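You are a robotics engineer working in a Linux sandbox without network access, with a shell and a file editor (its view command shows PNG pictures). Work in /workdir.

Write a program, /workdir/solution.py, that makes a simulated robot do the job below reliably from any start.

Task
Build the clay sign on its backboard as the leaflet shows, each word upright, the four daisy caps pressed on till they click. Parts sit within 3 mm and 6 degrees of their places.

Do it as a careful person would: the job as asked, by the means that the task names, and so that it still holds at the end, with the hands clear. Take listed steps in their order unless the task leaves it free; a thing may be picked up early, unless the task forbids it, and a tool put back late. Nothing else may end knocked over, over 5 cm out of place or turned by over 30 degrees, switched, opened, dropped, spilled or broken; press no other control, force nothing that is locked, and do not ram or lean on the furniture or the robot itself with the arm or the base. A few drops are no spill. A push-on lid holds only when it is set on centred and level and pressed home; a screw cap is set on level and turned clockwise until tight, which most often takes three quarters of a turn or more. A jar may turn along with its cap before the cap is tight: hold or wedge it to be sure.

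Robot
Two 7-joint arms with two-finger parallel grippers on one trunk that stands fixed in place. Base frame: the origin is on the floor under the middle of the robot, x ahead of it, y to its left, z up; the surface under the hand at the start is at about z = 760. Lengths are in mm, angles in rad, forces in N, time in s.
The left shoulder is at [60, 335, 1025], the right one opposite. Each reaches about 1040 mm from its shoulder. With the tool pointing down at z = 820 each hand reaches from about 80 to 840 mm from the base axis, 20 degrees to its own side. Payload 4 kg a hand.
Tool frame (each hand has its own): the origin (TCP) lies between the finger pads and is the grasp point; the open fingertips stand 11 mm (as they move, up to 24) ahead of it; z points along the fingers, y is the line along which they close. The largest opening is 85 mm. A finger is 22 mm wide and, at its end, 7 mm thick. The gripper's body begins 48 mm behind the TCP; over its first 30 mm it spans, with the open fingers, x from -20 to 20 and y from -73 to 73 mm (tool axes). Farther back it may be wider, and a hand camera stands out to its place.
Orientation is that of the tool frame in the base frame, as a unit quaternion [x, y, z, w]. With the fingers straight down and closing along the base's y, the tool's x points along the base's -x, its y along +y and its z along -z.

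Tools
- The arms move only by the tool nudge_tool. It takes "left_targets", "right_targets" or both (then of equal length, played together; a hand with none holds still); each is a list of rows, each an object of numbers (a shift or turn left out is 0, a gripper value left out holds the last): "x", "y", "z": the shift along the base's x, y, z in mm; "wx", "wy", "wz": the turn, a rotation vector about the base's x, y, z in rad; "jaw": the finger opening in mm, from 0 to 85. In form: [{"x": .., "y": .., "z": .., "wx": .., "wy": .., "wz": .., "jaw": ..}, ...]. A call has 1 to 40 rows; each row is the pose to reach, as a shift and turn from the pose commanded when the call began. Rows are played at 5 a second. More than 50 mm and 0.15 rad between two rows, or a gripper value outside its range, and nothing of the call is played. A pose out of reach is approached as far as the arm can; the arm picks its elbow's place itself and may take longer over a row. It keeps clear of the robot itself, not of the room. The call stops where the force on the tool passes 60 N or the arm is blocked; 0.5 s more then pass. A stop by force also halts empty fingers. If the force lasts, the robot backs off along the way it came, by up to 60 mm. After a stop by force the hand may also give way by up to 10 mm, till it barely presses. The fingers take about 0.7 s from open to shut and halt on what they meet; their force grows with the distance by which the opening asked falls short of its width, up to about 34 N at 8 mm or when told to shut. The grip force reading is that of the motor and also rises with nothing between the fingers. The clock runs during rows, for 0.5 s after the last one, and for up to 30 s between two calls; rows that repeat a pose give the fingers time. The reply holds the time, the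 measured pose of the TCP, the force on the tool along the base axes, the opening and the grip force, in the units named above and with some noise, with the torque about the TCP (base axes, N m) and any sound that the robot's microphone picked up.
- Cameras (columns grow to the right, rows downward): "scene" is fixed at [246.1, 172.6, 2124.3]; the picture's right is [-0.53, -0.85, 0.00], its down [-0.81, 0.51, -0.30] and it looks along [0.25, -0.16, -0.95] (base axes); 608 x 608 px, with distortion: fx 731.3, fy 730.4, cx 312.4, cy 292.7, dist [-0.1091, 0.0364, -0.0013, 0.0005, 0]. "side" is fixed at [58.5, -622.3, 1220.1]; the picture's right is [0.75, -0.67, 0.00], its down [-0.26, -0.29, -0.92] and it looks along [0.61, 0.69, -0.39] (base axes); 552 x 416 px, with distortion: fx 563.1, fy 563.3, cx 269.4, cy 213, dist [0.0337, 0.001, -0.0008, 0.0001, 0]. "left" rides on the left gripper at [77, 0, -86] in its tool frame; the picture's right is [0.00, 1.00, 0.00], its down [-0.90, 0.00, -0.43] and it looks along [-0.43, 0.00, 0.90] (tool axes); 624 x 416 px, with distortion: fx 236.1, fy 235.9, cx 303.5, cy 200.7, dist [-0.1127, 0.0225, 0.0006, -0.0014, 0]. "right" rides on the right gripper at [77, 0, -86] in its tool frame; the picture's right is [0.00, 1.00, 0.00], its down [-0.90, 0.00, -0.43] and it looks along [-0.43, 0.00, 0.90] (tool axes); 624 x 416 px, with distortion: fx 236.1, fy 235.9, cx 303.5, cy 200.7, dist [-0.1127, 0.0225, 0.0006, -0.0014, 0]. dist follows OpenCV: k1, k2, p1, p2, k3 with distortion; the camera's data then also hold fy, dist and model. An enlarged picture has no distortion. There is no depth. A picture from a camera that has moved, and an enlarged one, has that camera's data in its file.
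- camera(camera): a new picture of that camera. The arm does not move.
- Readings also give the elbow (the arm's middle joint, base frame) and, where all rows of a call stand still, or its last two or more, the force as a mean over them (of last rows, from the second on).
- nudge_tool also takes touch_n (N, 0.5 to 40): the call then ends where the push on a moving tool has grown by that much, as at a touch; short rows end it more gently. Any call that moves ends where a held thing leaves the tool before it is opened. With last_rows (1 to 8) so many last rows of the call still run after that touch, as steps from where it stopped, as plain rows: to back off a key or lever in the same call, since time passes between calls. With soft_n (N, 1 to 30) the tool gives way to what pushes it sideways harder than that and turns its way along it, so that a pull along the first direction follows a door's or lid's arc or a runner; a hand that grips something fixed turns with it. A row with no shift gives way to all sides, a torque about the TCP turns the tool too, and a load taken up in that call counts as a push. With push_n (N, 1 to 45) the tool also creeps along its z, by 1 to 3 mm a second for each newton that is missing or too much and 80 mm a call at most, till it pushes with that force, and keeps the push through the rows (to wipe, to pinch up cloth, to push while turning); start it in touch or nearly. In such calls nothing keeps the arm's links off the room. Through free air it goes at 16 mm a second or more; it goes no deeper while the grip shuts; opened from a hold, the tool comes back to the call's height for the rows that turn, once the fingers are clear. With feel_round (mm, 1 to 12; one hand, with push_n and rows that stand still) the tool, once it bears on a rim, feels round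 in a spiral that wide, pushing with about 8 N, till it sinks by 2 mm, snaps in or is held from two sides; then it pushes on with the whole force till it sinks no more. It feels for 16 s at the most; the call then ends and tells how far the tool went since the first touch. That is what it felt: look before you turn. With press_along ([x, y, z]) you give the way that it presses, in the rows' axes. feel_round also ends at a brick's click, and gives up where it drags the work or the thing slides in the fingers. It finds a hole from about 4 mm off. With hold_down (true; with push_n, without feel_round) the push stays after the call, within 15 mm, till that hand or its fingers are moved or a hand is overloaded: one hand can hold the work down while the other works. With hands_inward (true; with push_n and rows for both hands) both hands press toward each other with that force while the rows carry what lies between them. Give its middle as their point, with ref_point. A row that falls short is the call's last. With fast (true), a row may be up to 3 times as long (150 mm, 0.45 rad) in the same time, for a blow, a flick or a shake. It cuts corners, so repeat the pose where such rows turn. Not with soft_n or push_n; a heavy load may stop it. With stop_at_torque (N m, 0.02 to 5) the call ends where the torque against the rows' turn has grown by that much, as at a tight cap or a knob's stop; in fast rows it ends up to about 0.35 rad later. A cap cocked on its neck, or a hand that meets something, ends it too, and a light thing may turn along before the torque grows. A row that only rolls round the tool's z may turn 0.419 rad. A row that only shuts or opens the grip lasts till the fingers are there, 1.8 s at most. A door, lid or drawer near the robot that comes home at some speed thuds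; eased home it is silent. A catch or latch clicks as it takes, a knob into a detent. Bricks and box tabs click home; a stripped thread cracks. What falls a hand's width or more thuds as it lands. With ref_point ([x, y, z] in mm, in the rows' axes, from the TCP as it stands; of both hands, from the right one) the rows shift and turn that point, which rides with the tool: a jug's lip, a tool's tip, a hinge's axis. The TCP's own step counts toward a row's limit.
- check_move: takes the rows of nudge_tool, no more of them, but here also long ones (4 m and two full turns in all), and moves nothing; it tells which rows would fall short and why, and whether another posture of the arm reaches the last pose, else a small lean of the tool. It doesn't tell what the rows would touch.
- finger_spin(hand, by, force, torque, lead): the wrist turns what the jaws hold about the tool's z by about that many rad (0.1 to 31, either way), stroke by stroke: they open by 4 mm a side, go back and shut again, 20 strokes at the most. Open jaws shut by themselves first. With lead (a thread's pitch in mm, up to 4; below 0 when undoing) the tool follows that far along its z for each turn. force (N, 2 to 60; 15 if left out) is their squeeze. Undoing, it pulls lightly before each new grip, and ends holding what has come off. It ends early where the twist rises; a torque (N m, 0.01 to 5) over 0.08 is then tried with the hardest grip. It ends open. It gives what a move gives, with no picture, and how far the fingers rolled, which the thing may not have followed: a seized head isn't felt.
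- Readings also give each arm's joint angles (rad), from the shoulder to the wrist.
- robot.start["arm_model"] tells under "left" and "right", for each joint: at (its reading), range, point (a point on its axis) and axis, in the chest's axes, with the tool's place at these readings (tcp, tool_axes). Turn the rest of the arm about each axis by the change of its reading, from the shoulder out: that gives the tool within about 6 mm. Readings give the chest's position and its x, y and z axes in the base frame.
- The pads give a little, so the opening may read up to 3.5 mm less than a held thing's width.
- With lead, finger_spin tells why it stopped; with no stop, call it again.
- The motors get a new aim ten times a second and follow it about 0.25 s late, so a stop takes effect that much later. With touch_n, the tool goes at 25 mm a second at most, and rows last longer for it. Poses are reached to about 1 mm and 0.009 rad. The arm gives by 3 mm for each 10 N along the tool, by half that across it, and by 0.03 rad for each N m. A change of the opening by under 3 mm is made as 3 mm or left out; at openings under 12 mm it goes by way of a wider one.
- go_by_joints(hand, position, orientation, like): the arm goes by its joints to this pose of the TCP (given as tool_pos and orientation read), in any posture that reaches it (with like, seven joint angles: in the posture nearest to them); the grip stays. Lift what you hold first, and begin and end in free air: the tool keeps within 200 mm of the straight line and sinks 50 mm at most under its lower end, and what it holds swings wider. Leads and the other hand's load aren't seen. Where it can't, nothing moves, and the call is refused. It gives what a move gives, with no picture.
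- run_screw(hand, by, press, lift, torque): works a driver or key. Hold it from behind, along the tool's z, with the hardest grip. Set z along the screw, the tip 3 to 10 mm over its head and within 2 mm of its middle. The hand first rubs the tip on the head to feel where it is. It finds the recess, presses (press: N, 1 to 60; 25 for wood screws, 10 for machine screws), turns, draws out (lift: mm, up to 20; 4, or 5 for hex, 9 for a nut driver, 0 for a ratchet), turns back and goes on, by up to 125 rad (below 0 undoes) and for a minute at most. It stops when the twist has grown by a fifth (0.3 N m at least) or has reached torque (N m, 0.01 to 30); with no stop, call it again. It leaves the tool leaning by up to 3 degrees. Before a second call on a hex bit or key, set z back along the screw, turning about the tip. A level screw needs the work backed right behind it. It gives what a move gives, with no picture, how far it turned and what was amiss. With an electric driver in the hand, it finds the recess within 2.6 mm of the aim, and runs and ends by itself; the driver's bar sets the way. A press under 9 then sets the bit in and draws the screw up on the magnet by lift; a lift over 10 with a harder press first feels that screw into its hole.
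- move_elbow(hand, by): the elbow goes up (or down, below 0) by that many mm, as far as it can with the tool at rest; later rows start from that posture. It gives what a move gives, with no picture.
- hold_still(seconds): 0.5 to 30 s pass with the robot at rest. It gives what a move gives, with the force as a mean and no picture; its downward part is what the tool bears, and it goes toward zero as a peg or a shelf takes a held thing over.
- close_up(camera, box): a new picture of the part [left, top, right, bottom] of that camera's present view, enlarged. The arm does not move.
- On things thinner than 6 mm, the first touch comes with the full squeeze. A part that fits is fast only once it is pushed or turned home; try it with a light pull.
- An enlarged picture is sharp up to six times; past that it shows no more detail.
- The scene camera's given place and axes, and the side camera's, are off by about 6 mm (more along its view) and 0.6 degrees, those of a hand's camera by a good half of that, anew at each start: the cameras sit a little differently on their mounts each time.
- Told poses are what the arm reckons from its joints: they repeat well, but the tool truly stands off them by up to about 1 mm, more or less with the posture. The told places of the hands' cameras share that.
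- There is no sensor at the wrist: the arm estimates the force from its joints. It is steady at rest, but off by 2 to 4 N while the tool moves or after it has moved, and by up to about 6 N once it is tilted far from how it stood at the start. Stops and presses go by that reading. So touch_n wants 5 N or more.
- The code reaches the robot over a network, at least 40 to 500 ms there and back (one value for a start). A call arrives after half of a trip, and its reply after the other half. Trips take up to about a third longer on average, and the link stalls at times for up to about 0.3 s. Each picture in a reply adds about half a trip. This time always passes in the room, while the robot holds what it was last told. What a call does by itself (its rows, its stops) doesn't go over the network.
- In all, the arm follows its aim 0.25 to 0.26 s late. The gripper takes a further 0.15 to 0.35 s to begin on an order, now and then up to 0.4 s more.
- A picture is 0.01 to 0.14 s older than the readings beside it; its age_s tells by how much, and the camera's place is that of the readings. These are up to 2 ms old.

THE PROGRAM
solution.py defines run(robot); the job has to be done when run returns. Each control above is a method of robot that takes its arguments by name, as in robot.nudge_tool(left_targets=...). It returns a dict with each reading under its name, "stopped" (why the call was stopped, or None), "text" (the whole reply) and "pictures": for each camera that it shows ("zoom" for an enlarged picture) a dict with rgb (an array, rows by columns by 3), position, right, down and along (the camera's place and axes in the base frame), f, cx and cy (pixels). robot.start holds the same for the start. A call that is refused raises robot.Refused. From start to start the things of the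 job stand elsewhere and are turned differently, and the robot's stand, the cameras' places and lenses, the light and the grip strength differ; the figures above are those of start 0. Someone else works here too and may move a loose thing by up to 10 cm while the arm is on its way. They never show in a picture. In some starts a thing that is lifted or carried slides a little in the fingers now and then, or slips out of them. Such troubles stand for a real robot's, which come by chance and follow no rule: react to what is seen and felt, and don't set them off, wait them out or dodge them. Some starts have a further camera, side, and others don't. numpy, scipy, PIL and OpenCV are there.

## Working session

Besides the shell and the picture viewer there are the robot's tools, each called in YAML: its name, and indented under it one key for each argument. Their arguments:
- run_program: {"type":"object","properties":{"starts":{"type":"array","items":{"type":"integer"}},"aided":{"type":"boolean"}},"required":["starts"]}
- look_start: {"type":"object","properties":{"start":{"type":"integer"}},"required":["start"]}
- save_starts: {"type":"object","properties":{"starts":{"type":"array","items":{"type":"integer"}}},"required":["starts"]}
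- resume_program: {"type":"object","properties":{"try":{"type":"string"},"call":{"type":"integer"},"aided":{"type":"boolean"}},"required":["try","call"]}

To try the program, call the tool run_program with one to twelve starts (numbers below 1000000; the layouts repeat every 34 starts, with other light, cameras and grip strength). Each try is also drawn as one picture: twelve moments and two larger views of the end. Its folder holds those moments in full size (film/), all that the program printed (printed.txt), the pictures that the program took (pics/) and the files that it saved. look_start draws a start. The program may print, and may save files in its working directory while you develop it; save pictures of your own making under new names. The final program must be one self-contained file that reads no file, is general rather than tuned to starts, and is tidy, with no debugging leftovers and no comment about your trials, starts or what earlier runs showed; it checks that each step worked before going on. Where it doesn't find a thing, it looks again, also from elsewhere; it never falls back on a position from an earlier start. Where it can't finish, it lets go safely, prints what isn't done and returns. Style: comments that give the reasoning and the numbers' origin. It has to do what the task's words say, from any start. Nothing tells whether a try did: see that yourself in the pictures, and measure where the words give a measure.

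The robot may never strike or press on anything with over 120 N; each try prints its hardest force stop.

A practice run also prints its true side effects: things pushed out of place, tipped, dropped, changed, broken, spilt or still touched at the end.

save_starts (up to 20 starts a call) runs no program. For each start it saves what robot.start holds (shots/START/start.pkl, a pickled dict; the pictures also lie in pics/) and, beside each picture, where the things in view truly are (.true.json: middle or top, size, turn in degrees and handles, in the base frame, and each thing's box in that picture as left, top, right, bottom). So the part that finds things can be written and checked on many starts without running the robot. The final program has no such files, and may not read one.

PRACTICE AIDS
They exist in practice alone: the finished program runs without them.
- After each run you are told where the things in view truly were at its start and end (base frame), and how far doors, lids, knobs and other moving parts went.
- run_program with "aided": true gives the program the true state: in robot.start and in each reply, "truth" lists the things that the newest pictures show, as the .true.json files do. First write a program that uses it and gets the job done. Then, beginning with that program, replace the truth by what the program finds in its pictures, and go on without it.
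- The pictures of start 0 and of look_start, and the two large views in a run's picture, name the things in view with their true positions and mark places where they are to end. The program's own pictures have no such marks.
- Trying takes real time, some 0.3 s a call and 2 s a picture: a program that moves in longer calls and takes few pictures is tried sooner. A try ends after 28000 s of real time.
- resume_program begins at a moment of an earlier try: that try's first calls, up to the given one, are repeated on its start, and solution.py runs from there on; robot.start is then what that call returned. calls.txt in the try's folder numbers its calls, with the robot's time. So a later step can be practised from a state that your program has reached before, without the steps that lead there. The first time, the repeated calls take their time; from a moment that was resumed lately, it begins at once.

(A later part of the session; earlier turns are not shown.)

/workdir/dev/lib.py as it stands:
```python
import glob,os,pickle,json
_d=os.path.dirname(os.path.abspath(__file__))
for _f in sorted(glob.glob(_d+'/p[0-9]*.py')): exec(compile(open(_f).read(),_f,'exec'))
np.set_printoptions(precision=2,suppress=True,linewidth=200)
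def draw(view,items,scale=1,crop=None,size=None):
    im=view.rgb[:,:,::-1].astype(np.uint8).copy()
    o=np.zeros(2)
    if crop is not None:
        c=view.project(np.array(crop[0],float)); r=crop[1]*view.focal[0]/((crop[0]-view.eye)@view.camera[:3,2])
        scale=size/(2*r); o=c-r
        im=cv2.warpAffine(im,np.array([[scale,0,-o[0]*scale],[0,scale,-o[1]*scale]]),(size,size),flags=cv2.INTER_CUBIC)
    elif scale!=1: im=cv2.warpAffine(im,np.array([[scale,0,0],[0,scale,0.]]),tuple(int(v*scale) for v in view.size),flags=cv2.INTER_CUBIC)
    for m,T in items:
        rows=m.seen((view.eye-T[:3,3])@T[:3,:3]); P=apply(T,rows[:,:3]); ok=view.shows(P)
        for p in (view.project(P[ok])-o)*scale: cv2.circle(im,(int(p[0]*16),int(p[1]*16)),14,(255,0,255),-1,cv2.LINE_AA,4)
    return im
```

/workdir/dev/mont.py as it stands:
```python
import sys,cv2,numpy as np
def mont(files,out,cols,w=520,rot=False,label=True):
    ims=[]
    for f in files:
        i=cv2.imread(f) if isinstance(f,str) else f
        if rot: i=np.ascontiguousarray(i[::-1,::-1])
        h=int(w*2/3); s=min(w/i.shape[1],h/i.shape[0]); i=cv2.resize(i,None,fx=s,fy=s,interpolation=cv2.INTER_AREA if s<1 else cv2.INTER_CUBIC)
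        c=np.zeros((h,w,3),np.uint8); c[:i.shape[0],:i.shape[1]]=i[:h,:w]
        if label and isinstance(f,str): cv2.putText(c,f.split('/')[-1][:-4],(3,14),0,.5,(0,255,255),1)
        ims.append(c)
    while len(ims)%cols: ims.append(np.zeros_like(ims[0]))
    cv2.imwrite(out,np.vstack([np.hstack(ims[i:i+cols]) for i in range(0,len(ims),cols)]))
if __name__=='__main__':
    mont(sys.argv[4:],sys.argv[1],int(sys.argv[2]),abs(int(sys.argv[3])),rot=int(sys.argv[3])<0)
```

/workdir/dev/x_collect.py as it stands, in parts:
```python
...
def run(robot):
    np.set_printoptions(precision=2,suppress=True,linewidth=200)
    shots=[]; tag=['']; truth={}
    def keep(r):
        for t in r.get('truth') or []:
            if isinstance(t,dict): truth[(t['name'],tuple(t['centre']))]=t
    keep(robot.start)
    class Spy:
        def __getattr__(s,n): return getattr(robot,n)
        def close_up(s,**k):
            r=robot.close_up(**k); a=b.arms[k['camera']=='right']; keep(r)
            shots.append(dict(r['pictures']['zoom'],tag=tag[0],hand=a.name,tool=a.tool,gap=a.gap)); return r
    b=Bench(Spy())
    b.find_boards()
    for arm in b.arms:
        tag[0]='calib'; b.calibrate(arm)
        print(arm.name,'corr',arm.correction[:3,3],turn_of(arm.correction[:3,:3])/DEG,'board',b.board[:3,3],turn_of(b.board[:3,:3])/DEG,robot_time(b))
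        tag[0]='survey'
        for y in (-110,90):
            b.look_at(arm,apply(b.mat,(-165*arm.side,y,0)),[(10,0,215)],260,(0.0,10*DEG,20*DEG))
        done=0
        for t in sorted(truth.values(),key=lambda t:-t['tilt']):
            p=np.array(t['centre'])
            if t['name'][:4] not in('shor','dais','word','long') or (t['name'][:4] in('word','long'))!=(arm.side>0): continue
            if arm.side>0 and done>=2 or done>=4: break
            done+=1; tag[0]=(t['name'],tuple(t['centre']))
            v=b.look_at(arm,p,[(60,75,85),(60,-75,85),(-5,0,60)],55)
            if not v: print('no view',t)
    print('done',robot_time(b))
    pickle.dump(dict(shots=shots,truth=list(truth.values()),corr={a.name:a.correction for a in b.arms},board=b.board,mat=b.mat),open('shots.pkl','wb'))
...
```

```bash
cd /workdir && cat > /tmp/v1.py <<'E'
import sys; sys.path.insert(0,'/workdir/dev')
from lib import *
from mont import mont
d=pickle.load(open(sys.argv[1],'rb'))
ims=[]
for s in d['shots']:
    print(s['tag'],s['hand'],s['tool'][:3,3],round(s['f']))
    if s['tag']!='calib': ims.append(np.ascontiguousarray(s['rgb'][::-1,::-1,::-1]))
for t in d['truth']: print(t)
mont(ims[:12],'/tmp/a.png',3,520)
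mont(ims[12:],'/tmp/b.png',3,520)
E
python3 /tmp/v1.py runs/006_start1/shots.pkl; cat /tmp/t2.py
```

```text
calib left [618.  160.7 885.4] 318
calib left [655.3  26.1 897.8] 314
calib left [625.8 100.8 870.9] 300
calib left [612.5  76.  871.1] 300
survey left [570.6 173.  984.1] 293
survey left [712.5 188.8 978.4] 293
('long frame strip', (743.0, 10.0, 773.0)) left [773.  -39.1 886.3] 571
('long frame strip', (743.0, 10.0, 773.0)) left [760.9 107.2 854.4] 579
('long frame strip', (743.0, 10.0, 773.0)) left [716.3  19.7 826.2] 895
('long frame strip', (791.0, 5.0, 773.0)) left [820.  -17.2 895.5] 564
('long frame strip', (791.0, 5.0, 773.0)) left [778.9 115.2 838.2] 590
('long frame strip', (791.0, 5.0, 773.0)) left [757.   16.1 821. ] 895
calib right [653.5  -5.  899.1] 319
calib right [ 618.4 -140.4  886.7] 316
calib right [625.3 -80.  871.6] 300
calib right [611.  -55.8 872.3] 301
survey right [ 573.8 -157.7  984.1] 292
survey right [ 716.5 -171.8  977.6] 290
('short frame strip', (501.0, -136.0, 764.0)) right [ 531.  -227.3  848.8] 525
('short frame strip', (501.0, -136.0, 764.0)) right [584.1 -87.  848.9] 526
('short frame strip', (501.0, -136.0, 764.0)) right [ 496.4 -134.4  824.3] 685
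('daisy cap', (844.0, -190.0, 769.0)) right [ 724.2 -174.4  810.4] 549
('daisy cap', (844.0, -190.0, 769.0)) right [ 812.7 -291.9  839.5] 554
('daisy cap', (844.0, -190.0, 769.0)) right [ 824.  -191.1  825.6] 618
('short frame strip', (664.0, -294.0, 771.0)) right [ 569.9 -273.9  855.5] 525
('short frame strip', (664.0, -294.0, 771.0)) right [ 664.7 -390.4  855.3] 526
('short frame strip', (664.0, -294.0, 771.0)) right [ 668.2 -290.6  830.6] 690
('short frame strip', (537.0, -235.0, 773.0)) right [ 443.4 -214.8  858.7] 533
('short frame strip', (537.0, -235.0, 773.0)) right [ 537.9 -331.5  857.6] 526
('short frame strip', (537.0, -235.0, 773.0)) right [ 540.7 -231.5  832.3] 685
{'name': 'long frame strip', 'centre': [743.0, 10.0, 773.0], 'size': [229.0, 14.0, 9.0], 'yaw': -89.0, 'tilt': 0, 'foot_top_z': [769.0, 778.0]}
{'name': 'long frame strip', 'centre': [791.0, 5.0, 773.0], 'size': [229.0, 14.0, 9.0], 'yaw': -91.0, 'tilt': 0, 'foot_top_z': [769.0, 778.0]}
{'name': 'short frame strip', 'centre': [664.0, -294.0, 771.0], 'size': [14.0, 56.0, 9.0], 'yaw': -62.0, 'tilt': 21, 'foot_top_z': [760.0, 781.0]}
{'name': 'short frame strip', 'centre': [537.0, -235.0, 773.0], 'size': [14.0, 56.0, 9.0], 'yaw': 132.0, 'tilt': 0, 'foot_top_z': [769.0, 778.0]}
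{'name': 'short frame strip', 'centre': [501.0, -136.0, 764.0], 'size': [14.0, 56.0, 9.0], 'yaw': 3.0, 'tilt': 180, 'foot_top_z': [760.0, 769.0]}
{'name': 'short frame strip', 'centre': [658.0, -161.0, 773.0], 'size': [14.0, 56.0, 9.0], 'yaw': -21.0, 'tilt': 0, 'foot_top_z': [769.0, 778.0]}
{'name': 'word tile', 'centre': [729.0, 298.0, 777.0], 'size': [55.0, 55.0, 16.0], 'yaw': -32.0, 'tilt': 0, 'foot_top_z': [769.0, 785.0]}
{'name': 'word tile', 'centre': [762.0, 200.0, 777.0], 'size': [55.0, 55.0, 16.0], 'yaw': -95.0, 'tilt': 0, 'foot_top_z': [769.0, 785.0]}
{'name': 'word tile', 'centre': [531.0, 285.0, 777.0], 'size': [55.0, 55.0, 16.0], 'yaw': 165.0, 'tilt': 0, 'foot_top_z': [769.0, 785.0]}
{'name': 'daisy cap', 'centre': [601.0, -216.0, 775.0], 'size': [18.0, 18.0, 13.0], 'yaw': 66.0, 'tilt': 0, 'foot_top_z': [769.0, 782.0]}
{'name': 'daisy cap', 'centre': [748.0, -278.0, 775.0], 'size': [18.0, 18.0, 13.0], 'yaw': -85.0, 'tilt': 0, 'foot_top_z': [769.0, 782.0]}
{'name': 'daisy cap', 'centre': [844.0, -190.0, 769.0], 'size': [18.0, 18.0, 13.0], 'yaw': 122.0, 'tilt': 150, 'foot_top_z': [757.0, 781.0]}
{'name': 'daisy cap', 'centre': [718.0, -224.0, 775.0], 'size': [18.0, 18.0, 13.0], 'yaw': 127.0, 'tilt': 0, 'foot_top_z': [769.0, 782.0]}
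{'name': 'sign backboard', 'centre': [639.0, 10.0, 783.0], 'size': [256.0, 130.0, 29.0], 'yaw': -90.0, 'tilt': 0, 'foot_top_z': [769.0, 798.0]}
{'name': 'sign work board', 'centre': [670.0, 10.0, 764.0], 'size': [600.0, 300.0, 9.0], 'yaw': -90.0, 'tilt': 0, 'foot_top_z': [760.0, 769.0]}
{'name': 'clay sign leaflet', 'centre': [961.0, -24.0, 893.0], 'size': [420.0, 193.0, 265.0], 'yaw': -94.0, 'tilt': 0, 'foot_top_z': [760.0, 1025.0]}
{'name': 'clay bead', 'centre': [595.0, -212.0, 459.0], 'size': [22.0, 22.0, 20.0], 'yaw': -90.0, 'tilt': 0, 'foot_top_z': [449.0, 469.0]}
{'name': 'clay bead', 'centre': [595.0, -152.0, 459.0], 'size': [22.0, 22.0, 20.0], 'yaw': -90.0, 'tilt': 0, 'foot_top_z': [449.0, 469.0]}
{'name': 'burnt clay offcut', 'centre': [990.0, -326.0, 764.0], 'size': [21.0, 18.0, 12.0], 'yaw': -38.0, 'tilt': 17, 'foot_top_z': [754.0, 774.0]}
{'name': 'burnt clay offcut', 'centre': [1010.0, -290.0, 766.0], 'size': [24.0, 18.0, 12.0], 'yaw': -90.0, 'tilt': 5, 'foot_top_z': [758.0, 773.0]}
{'name': 'burnt clay offcut', 'centre': [1010.0, -360.0, 766.0], 'size': [18.0, 18.0, 12.0], 'yaw': 10.0, 'tilt': 5, 'foot_top_z': [759.0, 772.0]}
import json,glob,pickle
for s in range(36):
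    th={}
    for f in glob.glob(f'shots/{s}/pics/*.true.json'):
        for t in json.load(open(f))['things']:
            th[(t['name'],tuple(t['centre']))]=t
    wb=[t for t in th.values() if t['name']=='sign work board'][0]
    bb=[t for t in th.values() if t['name']=='sign backboard'][0]
    c=wb['centre']
    print('==',s,wb['centre'],wb['yaw'],'bb',bb['centre'],bb['yaw'],len(th))
    out=[]
    for k in sorted(th):
        t=th[k]
        if t['name'][:4] in('sign',): continue
        if t['name'][:4]=='long' : 
            out.append(f"L({t['centre'][0]-c[0]:.0f},{t['centre'][1]-c[1]:.0f},{t['yaw']:.0f})");continue
        n={'dais':'C','shor':'S','word':'T'}.get(t['name'][:4],t['name'])
        out.append(f"{n}({t['centre'][0]-c[0]:.0f},{t['centre'][1]-c[1]:.0f},{t['centre'][2]:.0f}"+(f" y{t['yaw']:.0f}" if n!='C' else '')+(f" TILT{t['tilt']}" if t['tilt'] else '')+")")
    print('   ',' '.join(out))
```

View /tmp/a.png

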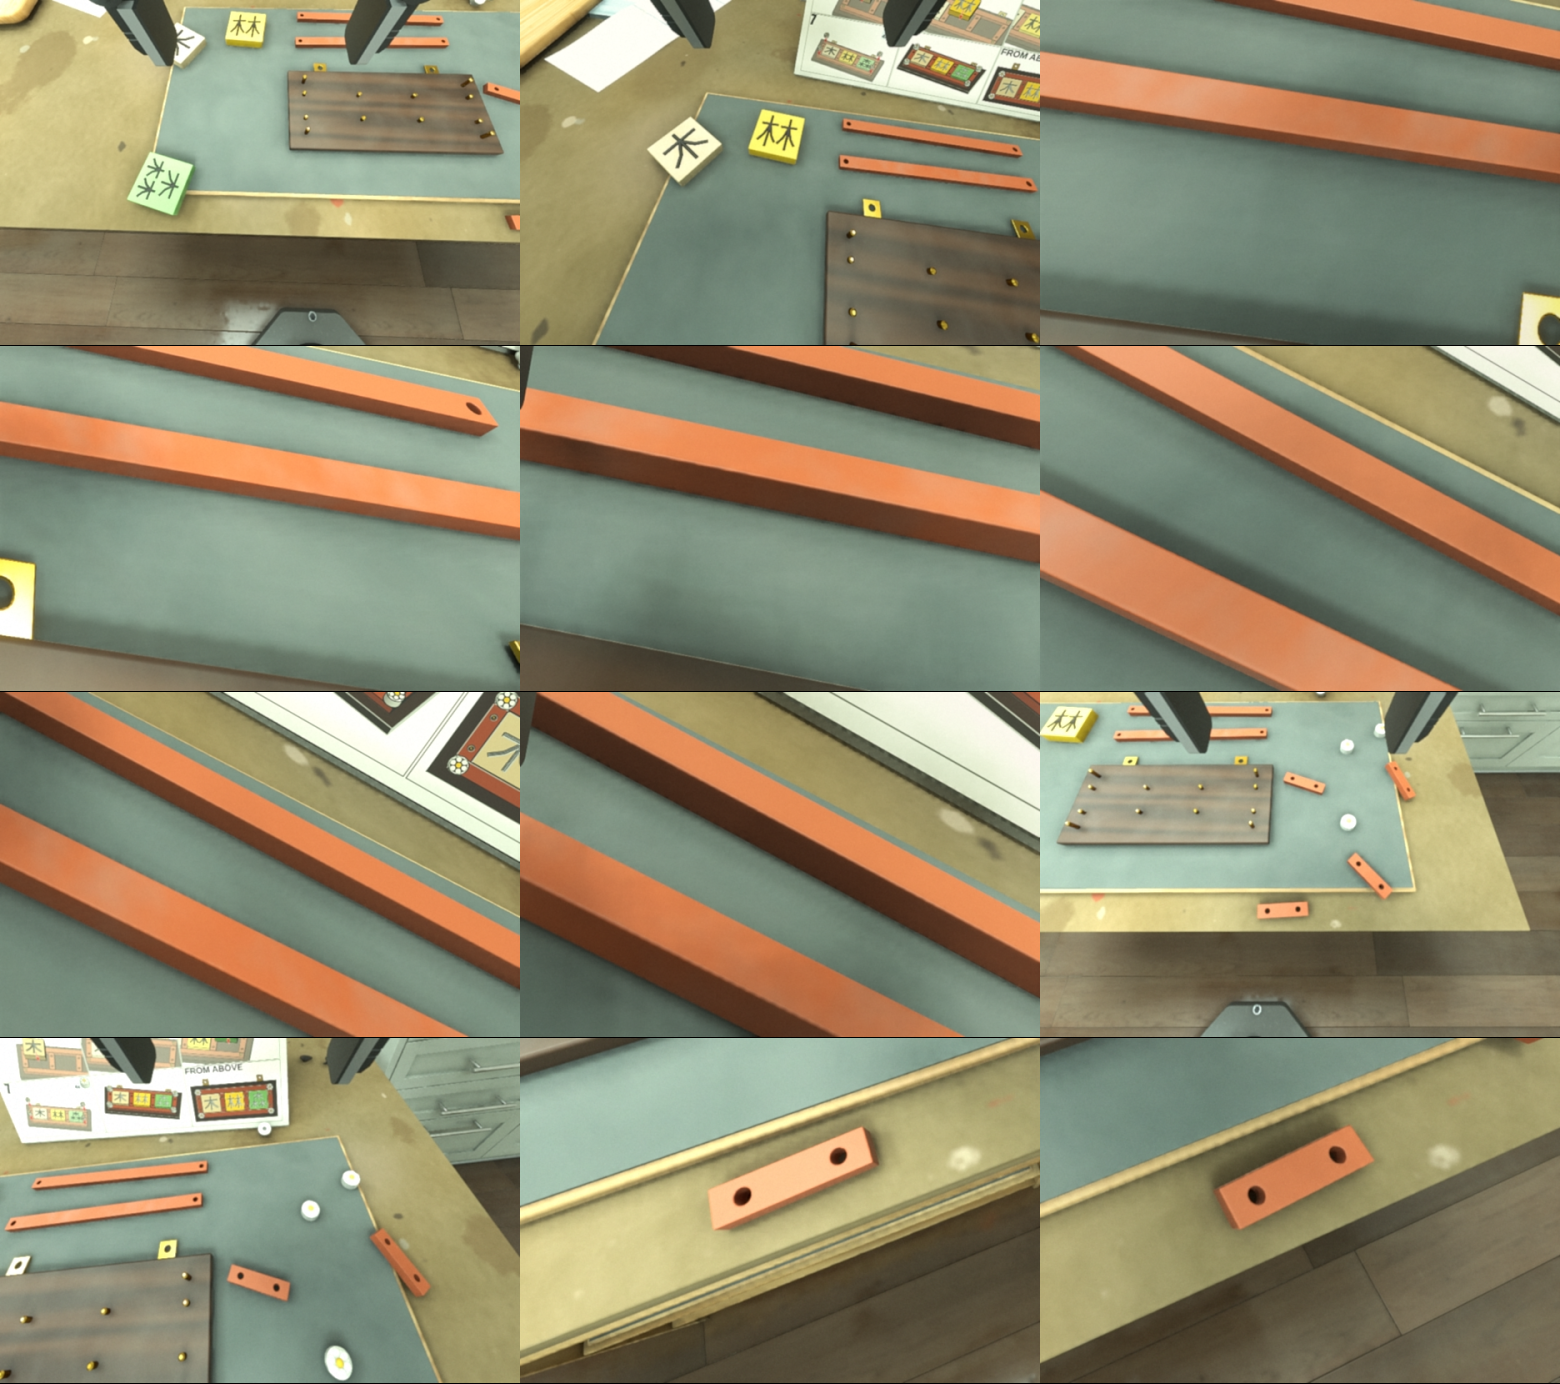

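View /tmp/b.png

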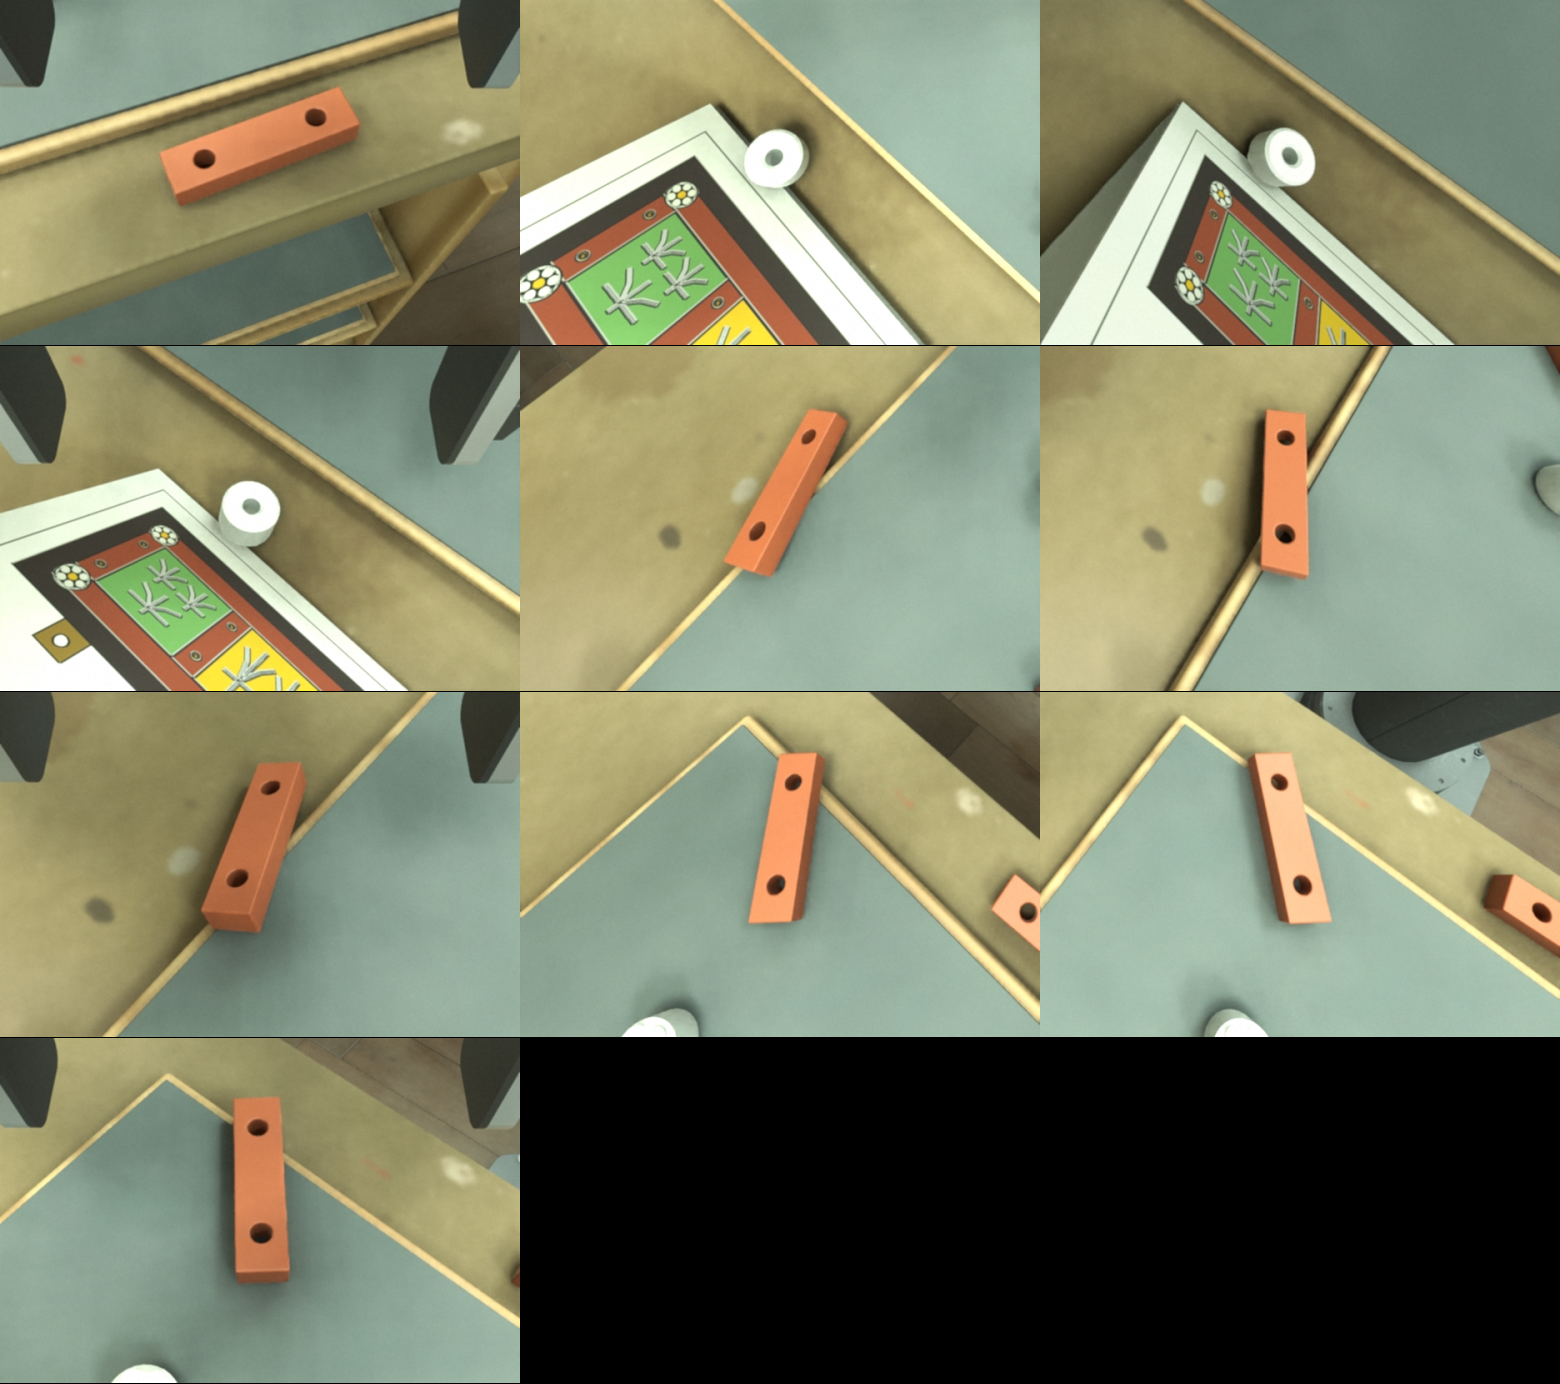

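```bash
cd /workdir && sed -i "s/if t\['name'\]\[:4\] not in('shor','dais','word','long') or/if t['name'][:4] not in('shor','dais','word') or/; s/if arm.side>0 and done>=2 or done>=4: break/if arm.side>0 and done>=2 or done>=5: break/" dev/x_collect.py && cat dev/p[0-9]*.py dev/x_collect.py > solution.py && grep -n "done>=" dev/x_collect.py
```

```text
27:            if arm.side>0 and done>=2 or done>=5: break
```

run_program:
  starts: [0,3,6,8,24,28,31,33]
  aided: true

```text
start 0: the program crashed; ended at 85 s after 42 calls; force stops 0; side effects: none; picture: runs/007_start0/film.png
truly, at the start (base frame, mm): long frame strip middle [693.0, 60.0, 773.0], turned -89.0 degrees; long frame strip middle [741.0, 55.0, 773.0], turned -91.0 degrees; short frame strip middle [458.0, -193.0, 764.0], turned -10.0 degrees; short frame strip middle [512.0, -241.0, 772.0], turned -59.0 degrees; short frame strip middle [611.0, -257.0, 767.0], turned -85.0 degrees; short frame strip middle [580.0, -175.0, 773.0], turned 167.0 degrees; word tile middle [602.0, 330.0, 777.0], turned 100.0 degrees; word tile middle [727.0, 269.0, 777.0], turned 144.0 degrees; word tile middle [518.0, 299.0, 777.0], turned 83.0 degrees; daisy cap middle [509.0, -120.0, 775.0], turned -153.0 degrees; daisy cap middle [631.0, -202.0, 775.0], turned -52.0 degrees; daisy cap middle [724.0, -148.0, 775.0], turned -104.0 degrees; daisy cap middle [796.0, -229.0, 766.0], turned 80.0 degrees; sign backboard middle [589.0, 60.0, 783.0], turned -90.0 degrees; sign work board middle [620.0, 60.0, 764.0], turned -90.0 degrees
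truly, at the end (base frame, mm): long frame strip middle [693.0, 60.0, 773.0], turned -89.0 degrees; long frame strip middle [741.0, 55.0, 773.0], turned -91.0 degrees; short frame strip middle [458.0, -193.0, 764.0], turned -10.0 degrees; short frame strip middle [512.0, -241.0, 772.0], turned -59.0 degrees; short frame strip middle [611.0, -257.0, 767.0], turned -85.0 degrees; short frame strip middle [580.0, -175.0, 773.0], turned 167.0 degrees; word tile middle [602.0, 330.0, 777.0], turned 100.0 degrees; word tile middle [727.0, 269.0, 777.0], turned 144.0 degrees; word tile middle [518.0, 299.0, 777.0], turned 83.0 degrees; daisy cap middle [509.0, -120.0, 775.0], turned -153.0 degrees; daisy cap middle [631.0, -202.0, 775.0], turned -52.0 degrees; daisy cap middle [724.0, -148.0, 775.0], turned -104.0 degrees; daisy cap middle [796.0, -229.0, 766.0], turned 80.0 degrees; sign work board middle [620.0, 60.0, 764.0], turned -90.0 degrees; sign backboard middle [589.0, 60.0, 783.0], turned -90.0 degrees; clay sign leaflet middle [924.0, 14.0, 893.0], turned -90.0 degrees
truly, parts that move: cat's head turns from -20 (shut) to 20 (open) degrees: -0 at the start, -0 to -0 on the way, -0 at the end
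left corr [-1.25 -3.54  2.82] [-0.03  0.05  0.14] board [579.51  60.54 780.52] [  0.04   0.03 -90.08] 26.0
right corr [-1.23 -0.15 -1.86] [-0.58 -0.17 -0.2 ] board [579.46  59.95 780.73] [  0.    -0.   -89.94] 76.6
Traceback (most recent call last):
  File "solution.py", line 1061, in run
    for t in sorted(truth.values(),key=lambda t:-t['tilt']):
             ~~~~~~^^^^^^^^^^^^^^^^^^^^^^^^^^^^^^^^^^^^^^^^
  File "solution.py", line 1061, in <lambda>
    for t in sorted(truth.values(),key=lambda t:-t['tilt']):
                                                 ~^^^^^^^^
KeyError: 'tilt'

start 3: the program crashed; ended at 77 s after 42 calls; force stops 0; side effects: none; picture: runs/007_start3/film.png
truly, at the start (base frame, mm): long frame strip middle [743.0, 110.0, 773.0], turned -89.0 degrees; long frame strip middle [791.0, 105.0, 773.0], turned -91.0 degrees; short frame strip middle [542.0, -13.0, 773.0], turned 5.0 degrees; short frame strip middle [562.0, -179.0, 773.0], turned 9.0 degrees; short frame strip middle [648.0, -172.0, 773.0], turned 70.0 degrees; short frame strip middle [835.0, -188.0, 767.0], turned 167.0 degrees; word tile middle [691.0, 425.0, 773.0], turned 0.0 degrees; word tile middle [762.0, 300.0, 777.0], turned -95.0 degrees; word tile middle [586.0, 381.0, 777.0], turned 127.0 degrees; daisy cap middle [695.0, -55.0, 775.0], turned 151.0 degrees; daisy cap middle [740.0, -172.0, 775.0], turned 170.0 degrees; daisy cap middle [814.0, -50.0, 775.0], turned -123.0 degrees; daisy cap middle [722.0, -115.0, 775.0], turned 153.0 degrees; sign backboard middle [639.0, 110.0, 783.0], turned -90.0 degrees; sign work board middle [670.0, 110.0, 764.0], turned -90.0 degrees
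truly, at the end (base frame, mm): long frame strip middle [743.0, 110.0, 773.0], turned -89.0 degrees; long frame strip middle [791.0, 105.0, 773.0], turned -91.0 degrees; short frame strip middle [542.0, -13.0, 773.0], turned 5.0 degrees; short frame strip middle [562.0, -179.0, 773.0], turned 9.0 degrees; short frame strip middle [648.0, -172.0, 773.0], turned 70.0 degrees; short frame strip middle [835.0, -188.0, 767.0], turned 167.0 degrees; word tile middle [691.0, 425.0, 773.0], turned 0.0 degrees; word tile middle [762.0, 300.0, 777.0], turned -95.0 degrees; word tile middle [586.0, 381.0, 777.0], turned 127.0 degrees; daisy cap middle [695.0, -55.0, 775.0], turned 151.0 degrees; daisy cap middle [740.0, -172.0, 775.0], turned 170.0 degrees; daisy cap middle [814.0, -50.0, 775.0], turned -123.0 degrees; daisy cap middle [722.0, -115.0, 775.0], turned 153.0 degrees; sign work board middle [670.0, 110.0, 764.0], turned -90.0 degrees; sign backboard middle [639.0, 110.0, 783.0], turned -90.0 degrees; clay sign leaflet middle [956.0, 137.0, 893.0], turned -86.0 degrees
left corr [ 1.45 -1.61 -2.79] [-0.36  0.06  0.01] board [629.63 109.72 780.44] [  0.03   0.02 -90.07] 24.3
right corr [ 5.16 -2.08  7.45] [-0.13  0.03 -0.21] board [630.43 110.13 780.85] [  0.02   0.01 -90.13] 70.5
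Traceback (most recent call last):
  File "solution.py", line 1061, in run
    for t in sorted(truth.values(),key=lambda t:-t['tilt']):
             ~~~~~~^^^^^^^^^^^^^^^^^^^^^^^^^^^^^^^^^^^^^^^^
  File "solution.py", line 1061, in <lambda>
    for t in sorted(truth.values(),key=lambda t:-t['tilt']):
                                                 ~^^^^^^^^
KeyError: 'tilt'

start 6: the program crashed; ended at 75 s after 42 calls; force stops 0; side effects: none; picture: runs/007_start6/film.png
truly, at the start (base frame, mm): long frame strip middle [593.0, 10.0, 773.0], turned -89.0 degrees; long frame strip middle [641.0, 5.0, 773.0], turned -91.0 degrees; short frame strip middle [367.0, 50.0, 772.0], turned 73.0 degrees; short frame strip middle [434.0, -308.0, 764.0], turned -90.0 degrees; short frame strip middle [377.0, 7.0, 773.0], turned -109.0 degrees; short frame strip middle [582.0, -180.0, 773.0], turned -140.0 degrees; word tile middle [526.0, 242.0, 777.0], turned 10.0 degrees; word tile middle [621.0, 231.0, 777.0], turned 91.0 degrees; word tile middle [394.0, 247.0, 777.0], turned -3.0 degrees; daisy cap middle [650.0, -266.0, 775.0], turned -162.0 degrees; daisy cap middle [518.0, -157.0, 775.0], turned -77.0 degrees; daisy cap middle [679.0, -182.0, 769.0], turned 94.0 degrees; daisy cap middle [567.0, -282.0, 775.0], turned -163.0 degrees; sign backboard middle [489.0, 10.0, 783.0], turned -90.0 degrees; sign work board middle [520.0, 10.0, 764.0], turned -90.0 degrees; clay sign leaflet middle [810.0, 37.0, 893.0], turned -89.0 degrees
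truly, at the end (base frame, mm): long frame strip middle [593.0, 10.0, 773.0], turned -89.0 degrees; long frame strip middle [641.0, 5.0, 773.0], turned -91.0 degrees; short frame strip middle [367.0, 50.0, 772.0], turned 73.0 degrees; short frame strip middle [434.0, -308.0, 764.0], turned -90.0 degrees; short frame strip middle [377.0, 7.0, 773.0], turned -109.0 degrees; short frame strip middle [582.0, -180.0, 773.0], turned -140.0 degrees; word tile middle [526.0, 242.0, 777.0], turned 10.0 degrees; word tile middle [621.0, 231.0, 777.0], turned 91.0 degrees; word tile middle [394.0, 247.0, 777.0], turned -3.0 degrees; daisy cap middle [650.0, -266.0, 775.0], turned -162.0 degrees; daisy cap middle [518.0, -157.0, 775.0], turned -77.0 degrees; daisy cap middle [679.0, -182.0, 769.0], turned 94.0 degrees; daisy cap middle [567.0, -282.0, 775.0], turned -163.0 degrees; sign work board middle [520.0, 10.0, 764.0], turned -90.0 degrees; sign backboard middle [489.0, 10.0, 783.0], turned -90.0 degrees; clay sign leaflet middle [810.0, 37.0, 893.0], turned -89.0 degrees
truly, parts that move: cat's head turns from -20 (shut) to 20 (open) degrees: -0 at the start, -0 to -0 on the way, -0 at the end
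left corr [-1.81  0.65 -4.48] [-0.3  -0.04  0.01] board [479.33   9.95 780.71] [  0.03   0.03 -90.23] 23.7
right corr [-2.21  0.93 -4.06] [-0.28  0.03  0.44] board [479.38   9.68 781.01] [ -0.02  -0.01 -89.98] 68.4
Traceback (most recent call last):
  File "solution.py", line 1061, in run
    for t in sorted(truth.values(),key=lambda t:-t['tilt']):
             ~~~~~~^^^^^^^^^^^^^^^^^^^^^^^^^^^^^^^^^^^^^^^^
  File "solution.py", line 1061, in <lambda>
    for t in sorted(truth.values(),key=lambda t:-t['tilt']):
                                                 ~^^^^^^^^
KeyError: 'tilt'

start 8: the program crashed; ended at 50 s after 29 calls; force stops 0; side effects: none; picture: runs/007_start8/film.png
truly, at the start (base frame, mm): long frame strip middle [693.0, -40.0, 773.0], turned -89.0 degrees; long frame strip middle [741.0, -45.0, 773.0], turned -91.0 degrees; short frame strip middle [506.0, -247.0, 773.0], turned 95.0 degrees; short frame strip middle [470.0, -186.0, 772.0], turned -80.0 degrees; short frame strip middle [475.0, -77.0, 773.0], turned 29.0 degrees; short frame strip middle [632.0, -309.0, 773.0], turned -62.0 degrees; word tile middle [682.0, 249.0, 777.0], turned -63.0 degrees; word tile middle [754.0, 116.0, 777.0], turned -9.0 degrees; word tile middle [528.0, 207.0, 777.0], turned 24.0 degrees; daisy cap middle [694.0, -351.0, 766.0], turned -38.0 degrees; daisy cap middle [481.0, -349.0, 770.0], turned -61.0 degrees; daisy cap middle [801.0, -68.0, 766.0], turned 46.0 degrees; daisy cap middle [801.0, -327.0, 766.0], turned 21.0 degrees; sign backboard middle [589.0, -40.0, 783.0], turned -90.0 degrees; sign work board middle [620.0, -40.0, 764.0], turned -90.0 degrees
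truly, at the end (base frame, mm): long frame strip middle [693.0, -40.0, 773.0], turned -89.0 degrees; long frame strip middle [741.0, -45.0, 773.0], turned -91.0 degrees; short frame strip middle [506.0, -247.0, 773.0], turned 95.0 degrees; short frame strip middle [470.0, -186.0, 772.0], turned -80.0 degrees; short frame strip middle [475.0, -77.0, 773.0], turned 29.0 degrees; short frame strip middle [632.0, -309.0, 773.0], turned -62.0 degrees; word tile middle [682.0, 249.0, 777.0], turned -63.0 degrees; word tile middle [754.0, 116.0, 777.0], turned -9.0 degrees; word tile middle [528.0, 207.0, 777.0], turned 24.0 degrees; daisy cap middle [694.0, -351.0, 766.0], turned -38.0 degrees; daisy cap middle [481.0, -349.0, 770.0], turned -61.0 degrees; daisy cap middle [801.0, -68.0, 766.0], turned 46.0 degrees; daisy cap middle [801.0, -327.0, 766.0], turned 21.0 degrees; sign backboard middle [589.0, -40.0, 783.0], turned -90.0 degrees; sign work board middle [620.0, -40.0, 764.0], turned -90.0 degrees; clay sign leaflet middle [905.0, 45.0, 893.0], turned -87.0 degrees
truly, parts that move: cat's head turns from -20 (shut) to 20 (open) degrees: -0 at the start, -0 to -0 on the way, -0 at the end
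left corr [ 0.17 -3.82 -6.53] [-0.14 -0.32 -0.04] board [579.83 -39.73 780.84] [  0.05   0.04 -90.1 ] 22.9
Traceback (most recent call last):
  File "solution.py", line 1055, in run
    tag[0]='calib'; b.calibrate(arm)
                    ~~~~~~~~~~~^^^^^
  File "solution.py", line 1022, in calibrate
    views = self.look_at(arm, spot, [(20, -70, 110), (20, 70, 110)], 130, (40 * DEG,))
  File "solution.py", line 996, in look_at
    self.travel(arm, tool, jaw=WIDEST, rest=2)
    ~~~~~~~~~~~^^^^^^^^^^^^^^^^^^^^^^^^^^^^^^^
  File "solution.py", line 947, in travel
    raise Setback('the %s hand did not get through: %s' % (arm.name, reply['stopped']))
<run_path>.Setback: the right hand did not get through: None

start 24: the program crashed; ended at 71 s after 42 calls; force stops 0; side effects: none; picture: runs/007_start24/film.png
truly, at the start (base frame, mm): long frame strip middle [593.0, 10.0, 773.0], turned -89.0 degrees; long frame strip middle [641.0, 5.0, 773.0], turned -91.0 degrees; short frame strip middle [401.0, -219.0, 773.0], turned 28.0 degrees; short frame strip middle [370.0, -45.0, 772.0], turned -147.0 degrees; short frame strip middle [564.0, -170.0, 773.0], turned -60.0 degrees; short frame strip middle [629.0, -221.0, 773.0], turned -10.0 degrees; word tile middle [370.0, 167.0, 776.0], turned -112.0 degrees; word tile middle [632.0, 225.0, 777.0], turned -52.0 degrees; word tile middle [406.0, 299.0, 777.0], turned -119.0 degrees; daisy cap middle [398.0, -297.0, 769.0], turned 179.0 degrees; daisy cap middle [457.0, -256.0, 775.0], turned -169.0 degrees; daisy cap middle [644.0, -146.0, 775.0], turned -173.0 degrees; daisy cap middle [560.0, -278.0, 775.0], turned 116.0 degrees; sign backboard middle [489.0, 10.0, 783.0], turned -90.0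 degrees; sign work board middle [520.0, 10.0, 764.0], turned -90.0 degrees; clay sign leaflet middle [816.0, 32.0, 893.0], turned -88.0 degrees
truly, at the end (base frame, mm): long frame strip middle [593.0, 10.0, 773.0], turned -89.0 degrees; long frame strip middle [641.0, 5.0, 773.0], turned -91.0 degrees; short frame strip middle [401.0, -219.0, 773.0], turned 28.0 degrees; short frame strip middle [370.0, -45.0, 772.0], turned -147.0 degrees; short frame strip middle [564.0, -170.0, 773.0], turned -60.0 degrees; short frame strip middle [629.0, -221.0, 773.0], turned -10.0 degrees; word tile middle [370.0, 167.0, 776.0], turned -112.0 degrees; word tile middle [632.0, 225.0, 777.0], turned -52.0 degrees; word tile middle [406.0, 299.0, 777.0], turned -119.0 degrees; daisy cap middle [398.0, -297.0, 769.0], turned 179.0 degrees; daisy cap middle [457.0, -256.0, 775.0], turned -169.0 degrees; daisy cap middle [644.0, -146.0, 775.0], turned -173.0 degrees; daisy cap middle [560.0, -278.0, 775.0], turned 116.0 degrees; sign work board middle [520.0, 10.0, 764.0], turned -90.0 degrees; sign backboard middle [489.0, 10.0, 783.0], turned -90.0 degrees; clay sign leaflet middle [816.0, 32.0, 893.0], turned -88.0 degrees
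truly, parts that move: cat's head turns from -20 (shut) to 20 (open) degrees: -0 at the start, -0 to -0 on the way, -0 at the end
left corr [-1.67 -0.65  6.65] [-0.54 -0.07 -0.02] board [478.6    9.83 780.05] [  0.03   0.04 -90.15] 22.3
right corr [-1.14 -3.63 -1.36] [-0.49 -0.13 -0.06] board [479.91  10.61 781.06] [  0.     0.02 -90.  ] 65.1
Traceback (most recent call last):
  File "solution.py", line 1061, in run
    for t in sorted(truth.values(),key=lambda t:-t['tilt']):
             ~~~~~~^^^^^^^^^^^^^^^^^^^^^^^^^^^^^^^^^^^^^^^^
  File "solution.py", line 1061, in <lambda>
    for t in sorted(truth.values(),key=lambda t:-t['tilt']):
                                                 ~^^^^^^^^
KeyError: 'tilt'

start 28: the program crashed; ended at 80 s after 42 calls; force stops 0; side effects: none; picture: runs/007_start28/film.png
truly, at the start (base frame, mm): long frame strip middle [643.0, -40.0, 773.0], turned -89.0 degrees; long frame strip middle [691.0, -45.0, 773.0], turned -91.0 degrees; short frame strip middle [430.0, -276.0, 773.0], turned -176.0 degrees; short frame strip middle [580.0, -285.0, 773.0], turned 72.0 degrees; short frame strip middle [619.0, -345.0, 771.0], turned 156.0 degrees; short frame strip middle [462.0, -351.0, 770.0], turned -28.0 degrees; word tile middle [526.0, 242.0, 777.0], turned -159.0 degrees; word tile middle [684.0, 146.0, 777.0], turned 62.0 degrees; word tile middle [622.0, 255.0, 777.0], turned 23.0 degrees; daisy cap middle [574.0, -244.0, 775.0], turned 81.0 degrees; daisy cap middle [728.0, -295.0, 770.0], turned 111.0 degrees; daisy cap middle [728.0, -82.0, 770.0], turned 90.0 degrees; daisy cap middle [668.0, -317.0, 775.0], turned -67.0 degrees; sign backboard middle [539.0, -40.0, 783.0], turned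 -90.0 degrees; sign work board middle [570.0, -40.0, 764.0], turned -90.0 degrees
truly, at the end (base frame, mm): long frame strip middle [643.0, -40.0, 773.0], turned -89.0 degrees; long frame strip middle [691.0, -45.0, 773.0], turned -91.0 degrees; short frame strip middle [430.0, -276.0, 773.0], turned -176.0 degrees; short frame strip middle [580.0, -285.0, 773.0], turned 72.0 degrees; short frame strip middle [619.0, -345.0, 771.0], turned 156.0 degrees; short frame strip middle [462.0, -351.0, 770.0], turned -28.0 degrees; word tile middle [526.0, 242.0, 777.0], turned -159.0 degrees; word tile middle [684.0, 146.0, 777.0], turned 62.0 degrees; word tile middle [622.0, 255.0, 777.0], turned 23.0 degrees; daisy cap middle [574.0, -244.0, 775.0], turned 81.0 degrees; daisy cap middle [728.0, -295.0, 770.0], turned 111.0 degrees; daisy cap middle [728.0, -82.0, 770.0], turned 90.0 degrees; daisy cap middle [668.0, -317.0, 775.0], turned -67.0 degrees; sign work board middle [570.0, -40.0, 764.0], turned -90.0 degrees; clay sign leaflet middle [859.0, -22.0, 893.0], turned -91.0 degrees; sign backboard middle [539.0, -40.0, 783.0], turned -90.0 degrees
left corr [-0.11 -0.59 -1.7 ] [-0.58  0.04  0.25] board [530.12 -40.84 781.44] [  0.01   0.01 -89.96] 24.5
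right corr [ 2.  -1.2  6.2] [-0.35 -0.07 -0.11] board [530.36 -40.88 781.01] [ -0.03  -0.03 -89.95] 73.1
Traceback (most recent call last):
  File "solution.py", line 1061, in run
    for t in sorted(truth.values(),key=lambda t:-t['tilt']):
             ~~~~~~^^^^^^^^^^^^^^^^^^^^^^^^^^^^^^^^^^^^^^^^
  File "solution.py", line 1061, in <lambda>
    for t in sorted(truth.values(),key=lambda t:-t['tilt']):
                                                 ~^^^^^^^^
KeyError: 'tilt'

start 31: the program crashed; ended at 74 s after 42 calls; force stops 0; side effects: none; picture: runs/007_start31/film.png
truly, at the start (base frame, mm): long frame strip middle [593.0, 60.0, 773.0], turned -89.0 degrees; long frame strip middle [641.0, 55.0, 773.0], turned -91.0 degrees; short frame strip middle [366.0, 155.0, 770.0], turned -10.0 degrees; short frame strip middle [367.0, -250.0, 770.0], turned 143.0 degrees; short frame strip middle [366.0, 38.0, 772.0], turned 99.0 degrees; short frame strip middle [598.0, -186.0, 773.0], turned 120.0 degrees; word tile middle [609.0, 354.0, 777.0], turned 96.0 degrees; word tile middle [612.0, 250.0, 777.0], turned -95.0 degrees; word tile middle [433.0, 319.0, 777.0], turned -15.0 degrees; daisy cap middle [553.0, -272.0, 766.0], turned -156.0 degrees; daisy cap middle [333.0, 4.0, 766.0], turned -118.0 degrees; daisy cap middle [613.0, -143.0, 775.0], turned -99.0 degrees; daisy cap middle [503.0, -267.0, 766.0], turned 131.0 degrees; sign backboard middle [489.0, 60.0, 783.0], turned -90.0 degrees; sign work board middle [520.0, 60.0, 764.0], turned -90.0 degrees; clay sign leaflet middle [824.0, 47.0, 893.0], turned -90.0 degrees
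truly, at the end (base frame, mm): long frame strip middle [593.0, 60.0, 773.0], turned -89.0 degrees; long frame strip middle [641.0, 55.0, 773.0], turned -91.0 degrees; short frame strip middle [366.0, 155.0, 770.0], turned -10.0 degrees; short frame strip middle [367.0, -249.0, 770.0], turned 142.0 degrees; short frame strip middle [366.0, 38.0, 772.0], turned 99.0 degrees; short frame strip middle [598.0, -186.0, 773.0], turned 120.0 degrees; word tile middle [609.0, 354.0, 777.0], turned 96.0 degrees; word tile middle [612.0, 250.0, 777.0], turned -95.0 degrees; word tile middle [433.0, 319.0, 777.0], turned -15.0 degrees; daisy cap middle [553.0, -272.0, 766.0], turned -156.0 degrees; daisy cap middle [333.0, 4.0, 766.0], turned -118.0 degrees; daisy cap middle [613.0, -143.0, 775.0], turned -99.0 degrees; daisy cap middle [503.0, -267.0, 766.0], turned 131.0 degrees; clay sign leaflet middle [824.0, 47.0, 893.0], turned -90.0 degrees; sign work board middle [520.0, 60.0, 764.0], turned -90.0 degrees; sign backboard middle [489.0, 60.0, 783.0], turned -90.0 degrees
truly, parts that move: cat's head turns from -20 (shut) to 20 (open) degrees: -0 at the start, -0 to -0 on the way, -0 at the end
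left corr [ 2.3  -4.53  5.97] [-0.43  0.1   0.29] board [480.05  60.26 780.85] [  0.02   0.01 -90.09] 23.2
right corr [ 0.09 -3.68  1.78] [-0.37 -0.23  0.01] board [480.29  59.39 780.84] [ -0.   0. -90.] 67.2
Traceback (most recent call last):
  File "solution.py", line 1061, in run
    for t in sorted(truth.values(),key=lambda t:-t['tilt']):
             ~~~~~~^^^^^^^^^^^^^^^^^^^^^^^^^^^^^^^^^^^^^^^^
  File "solution.py", line 1061, in <lambda>
    for t in sorted(truth.values(),key=lambda t:-t['tilt']):
                                                 ~^^^^^^^^
KeyError: 'tilt'

start 33: the program ran to its end; ended at 111 s after 72 calls; force stops 0; side effects: none; picture: runs/007_start33/film.png
truly, at the start (base frame, mm): long frame strip middle [743.0, -90.0, 773.0], turned -89.0 degrees; long frame strip middle [791.0, -95.0, 773.0], turned -91.0 degrees; short frame strip middle [530.0, -158.0, 773.0], turned 16.0 degrees; short frame strip middle [782.0, -324.0, 773.0], turned 74.0 degrees; short frame strip middle [545.0, -370.0, 773.0], turned -78.0 degrees; short frame strip middle [636.0, -289.0, 773.0], turned -171.0 degrees; word tile middle [535.0, 202.0, 777.0], turned 60.0 degrees; word tile middle [763.0, 129.0, 777.0], turned 133.0 degrees; word tile middle [517.0, 86.0, 776.0], turned 69.0 degrees; daisy cap middle [687.0, -259.0, 775.0], turned 2.0 degrees; daisy cap middle [510.0, -54.0, 766.0], turned -118.0 degrees; daisy cap middle [827.0, -138.0, 770.0], turned 164.0 degrees; daisy cap middle [782.0, -371.0, 775.0], turned 47.0 degrees; sign backboard middle [639.0, -90.0, 783.0], turned -90.0 degrees; sign work board middle [670.0, -90.0, 764.0], turned -90.0 degrees
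truly, at the end (base frame, mm): long frame strip middle [743.0, -90.0, 773.0], turned -89.0 degrees; long frame strip middle [791.0, -95.0, 773.0], turned -91.0 degrees; short frame strip middle [530.0, -158.0, 773.0], turned 16.0 degrees; short frame strip middle [782.0, -324.0, 773.0], turned 74.0 degrees; short frame strip middle [545.0, -370.0, 773.0], turned -78.0 degrees; short frame strip middle [636.0, -289.0, 773.0], turned -171.0 degrees; word tile middle [535.0, 202.0, 777.0], turned 60.0 degrees; word tile middle [763.0, 129.0, 777.0], turned 133.0 degrees; word tile middle [517.0, 86.0, 776.0], turned 69.0 degrees; daisy cap middle [687.0, -259.0, 775.0], turned 2.0 degrees; daisy cap middle [510.0, -54.0, 766.0], turned -118.0 degrees; daisy cap middle [827.0, -138.0, 770.0], turned 164.0 degrees; daisy cap middle [782.0, -371.0, 775.0], turned 47.0 degrees; sign backboard middle [639.0, -90.0, 783.0], turned -90.0 degrees; sign work board middle [670.0, -90.0, 764.0], turned -90.0 degrees; clay sign leaflet middle [960.0, -80.0, 893.0], turned -91.0 degrees
left corr [  2.55   0.29 -13.88] [-0.7  -0.28 -0.29] board [630.64 -90.38 780.96] [  0.03   0.02 -89.98] 23.9
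right corr [-2.38 -3.58 -0.91] [-0.31 -0.04 -0.37] board [630.22 -89.63 781.34] [  0.02   0.01 -89.87] 67.3
done 110.4
```

```bash
cd /workdir; tail -8 runs/007_start8/calls.txt | cut -c1-600; ls runs/007_start8 runs/007_start8/pics | head -40
```

```text
22 39.3 s nudge_tool
23 39.4 s close_up
24 41.3 s nudge_tool
25 41.4 s close_up
26 43.1 s nudge_tool
27 43.2 s close_up
28 47.2 s nudge_tool
29 50.0 s nudge_tool
runs/007_start8:
calls.txt
film
film.png
pics
printed.txt
solution.py

runs/007_start8/pics:
000_left.json
000_left.png
000_right.json
000_right.png
000_scene.json
000_scene.png
000_side.json
000_side.png
004_zoom.json
004_zoom.png
006_zoom.json
006_zoom.png
009_zoom.json
009_zoom.png
011_zoom.json
011_zoom.png
017_zoom.json
017_zoom.png
019_zoom.json
019_zoom.png
021_zoom.json
021_zoom.png
024_zoom.json
024_zoom.png
026_zoom.json
026_zoom.png
029_zoom.json
029_zoom.png
031_zoom.json
031_zoom.png
033_zoom.json
```

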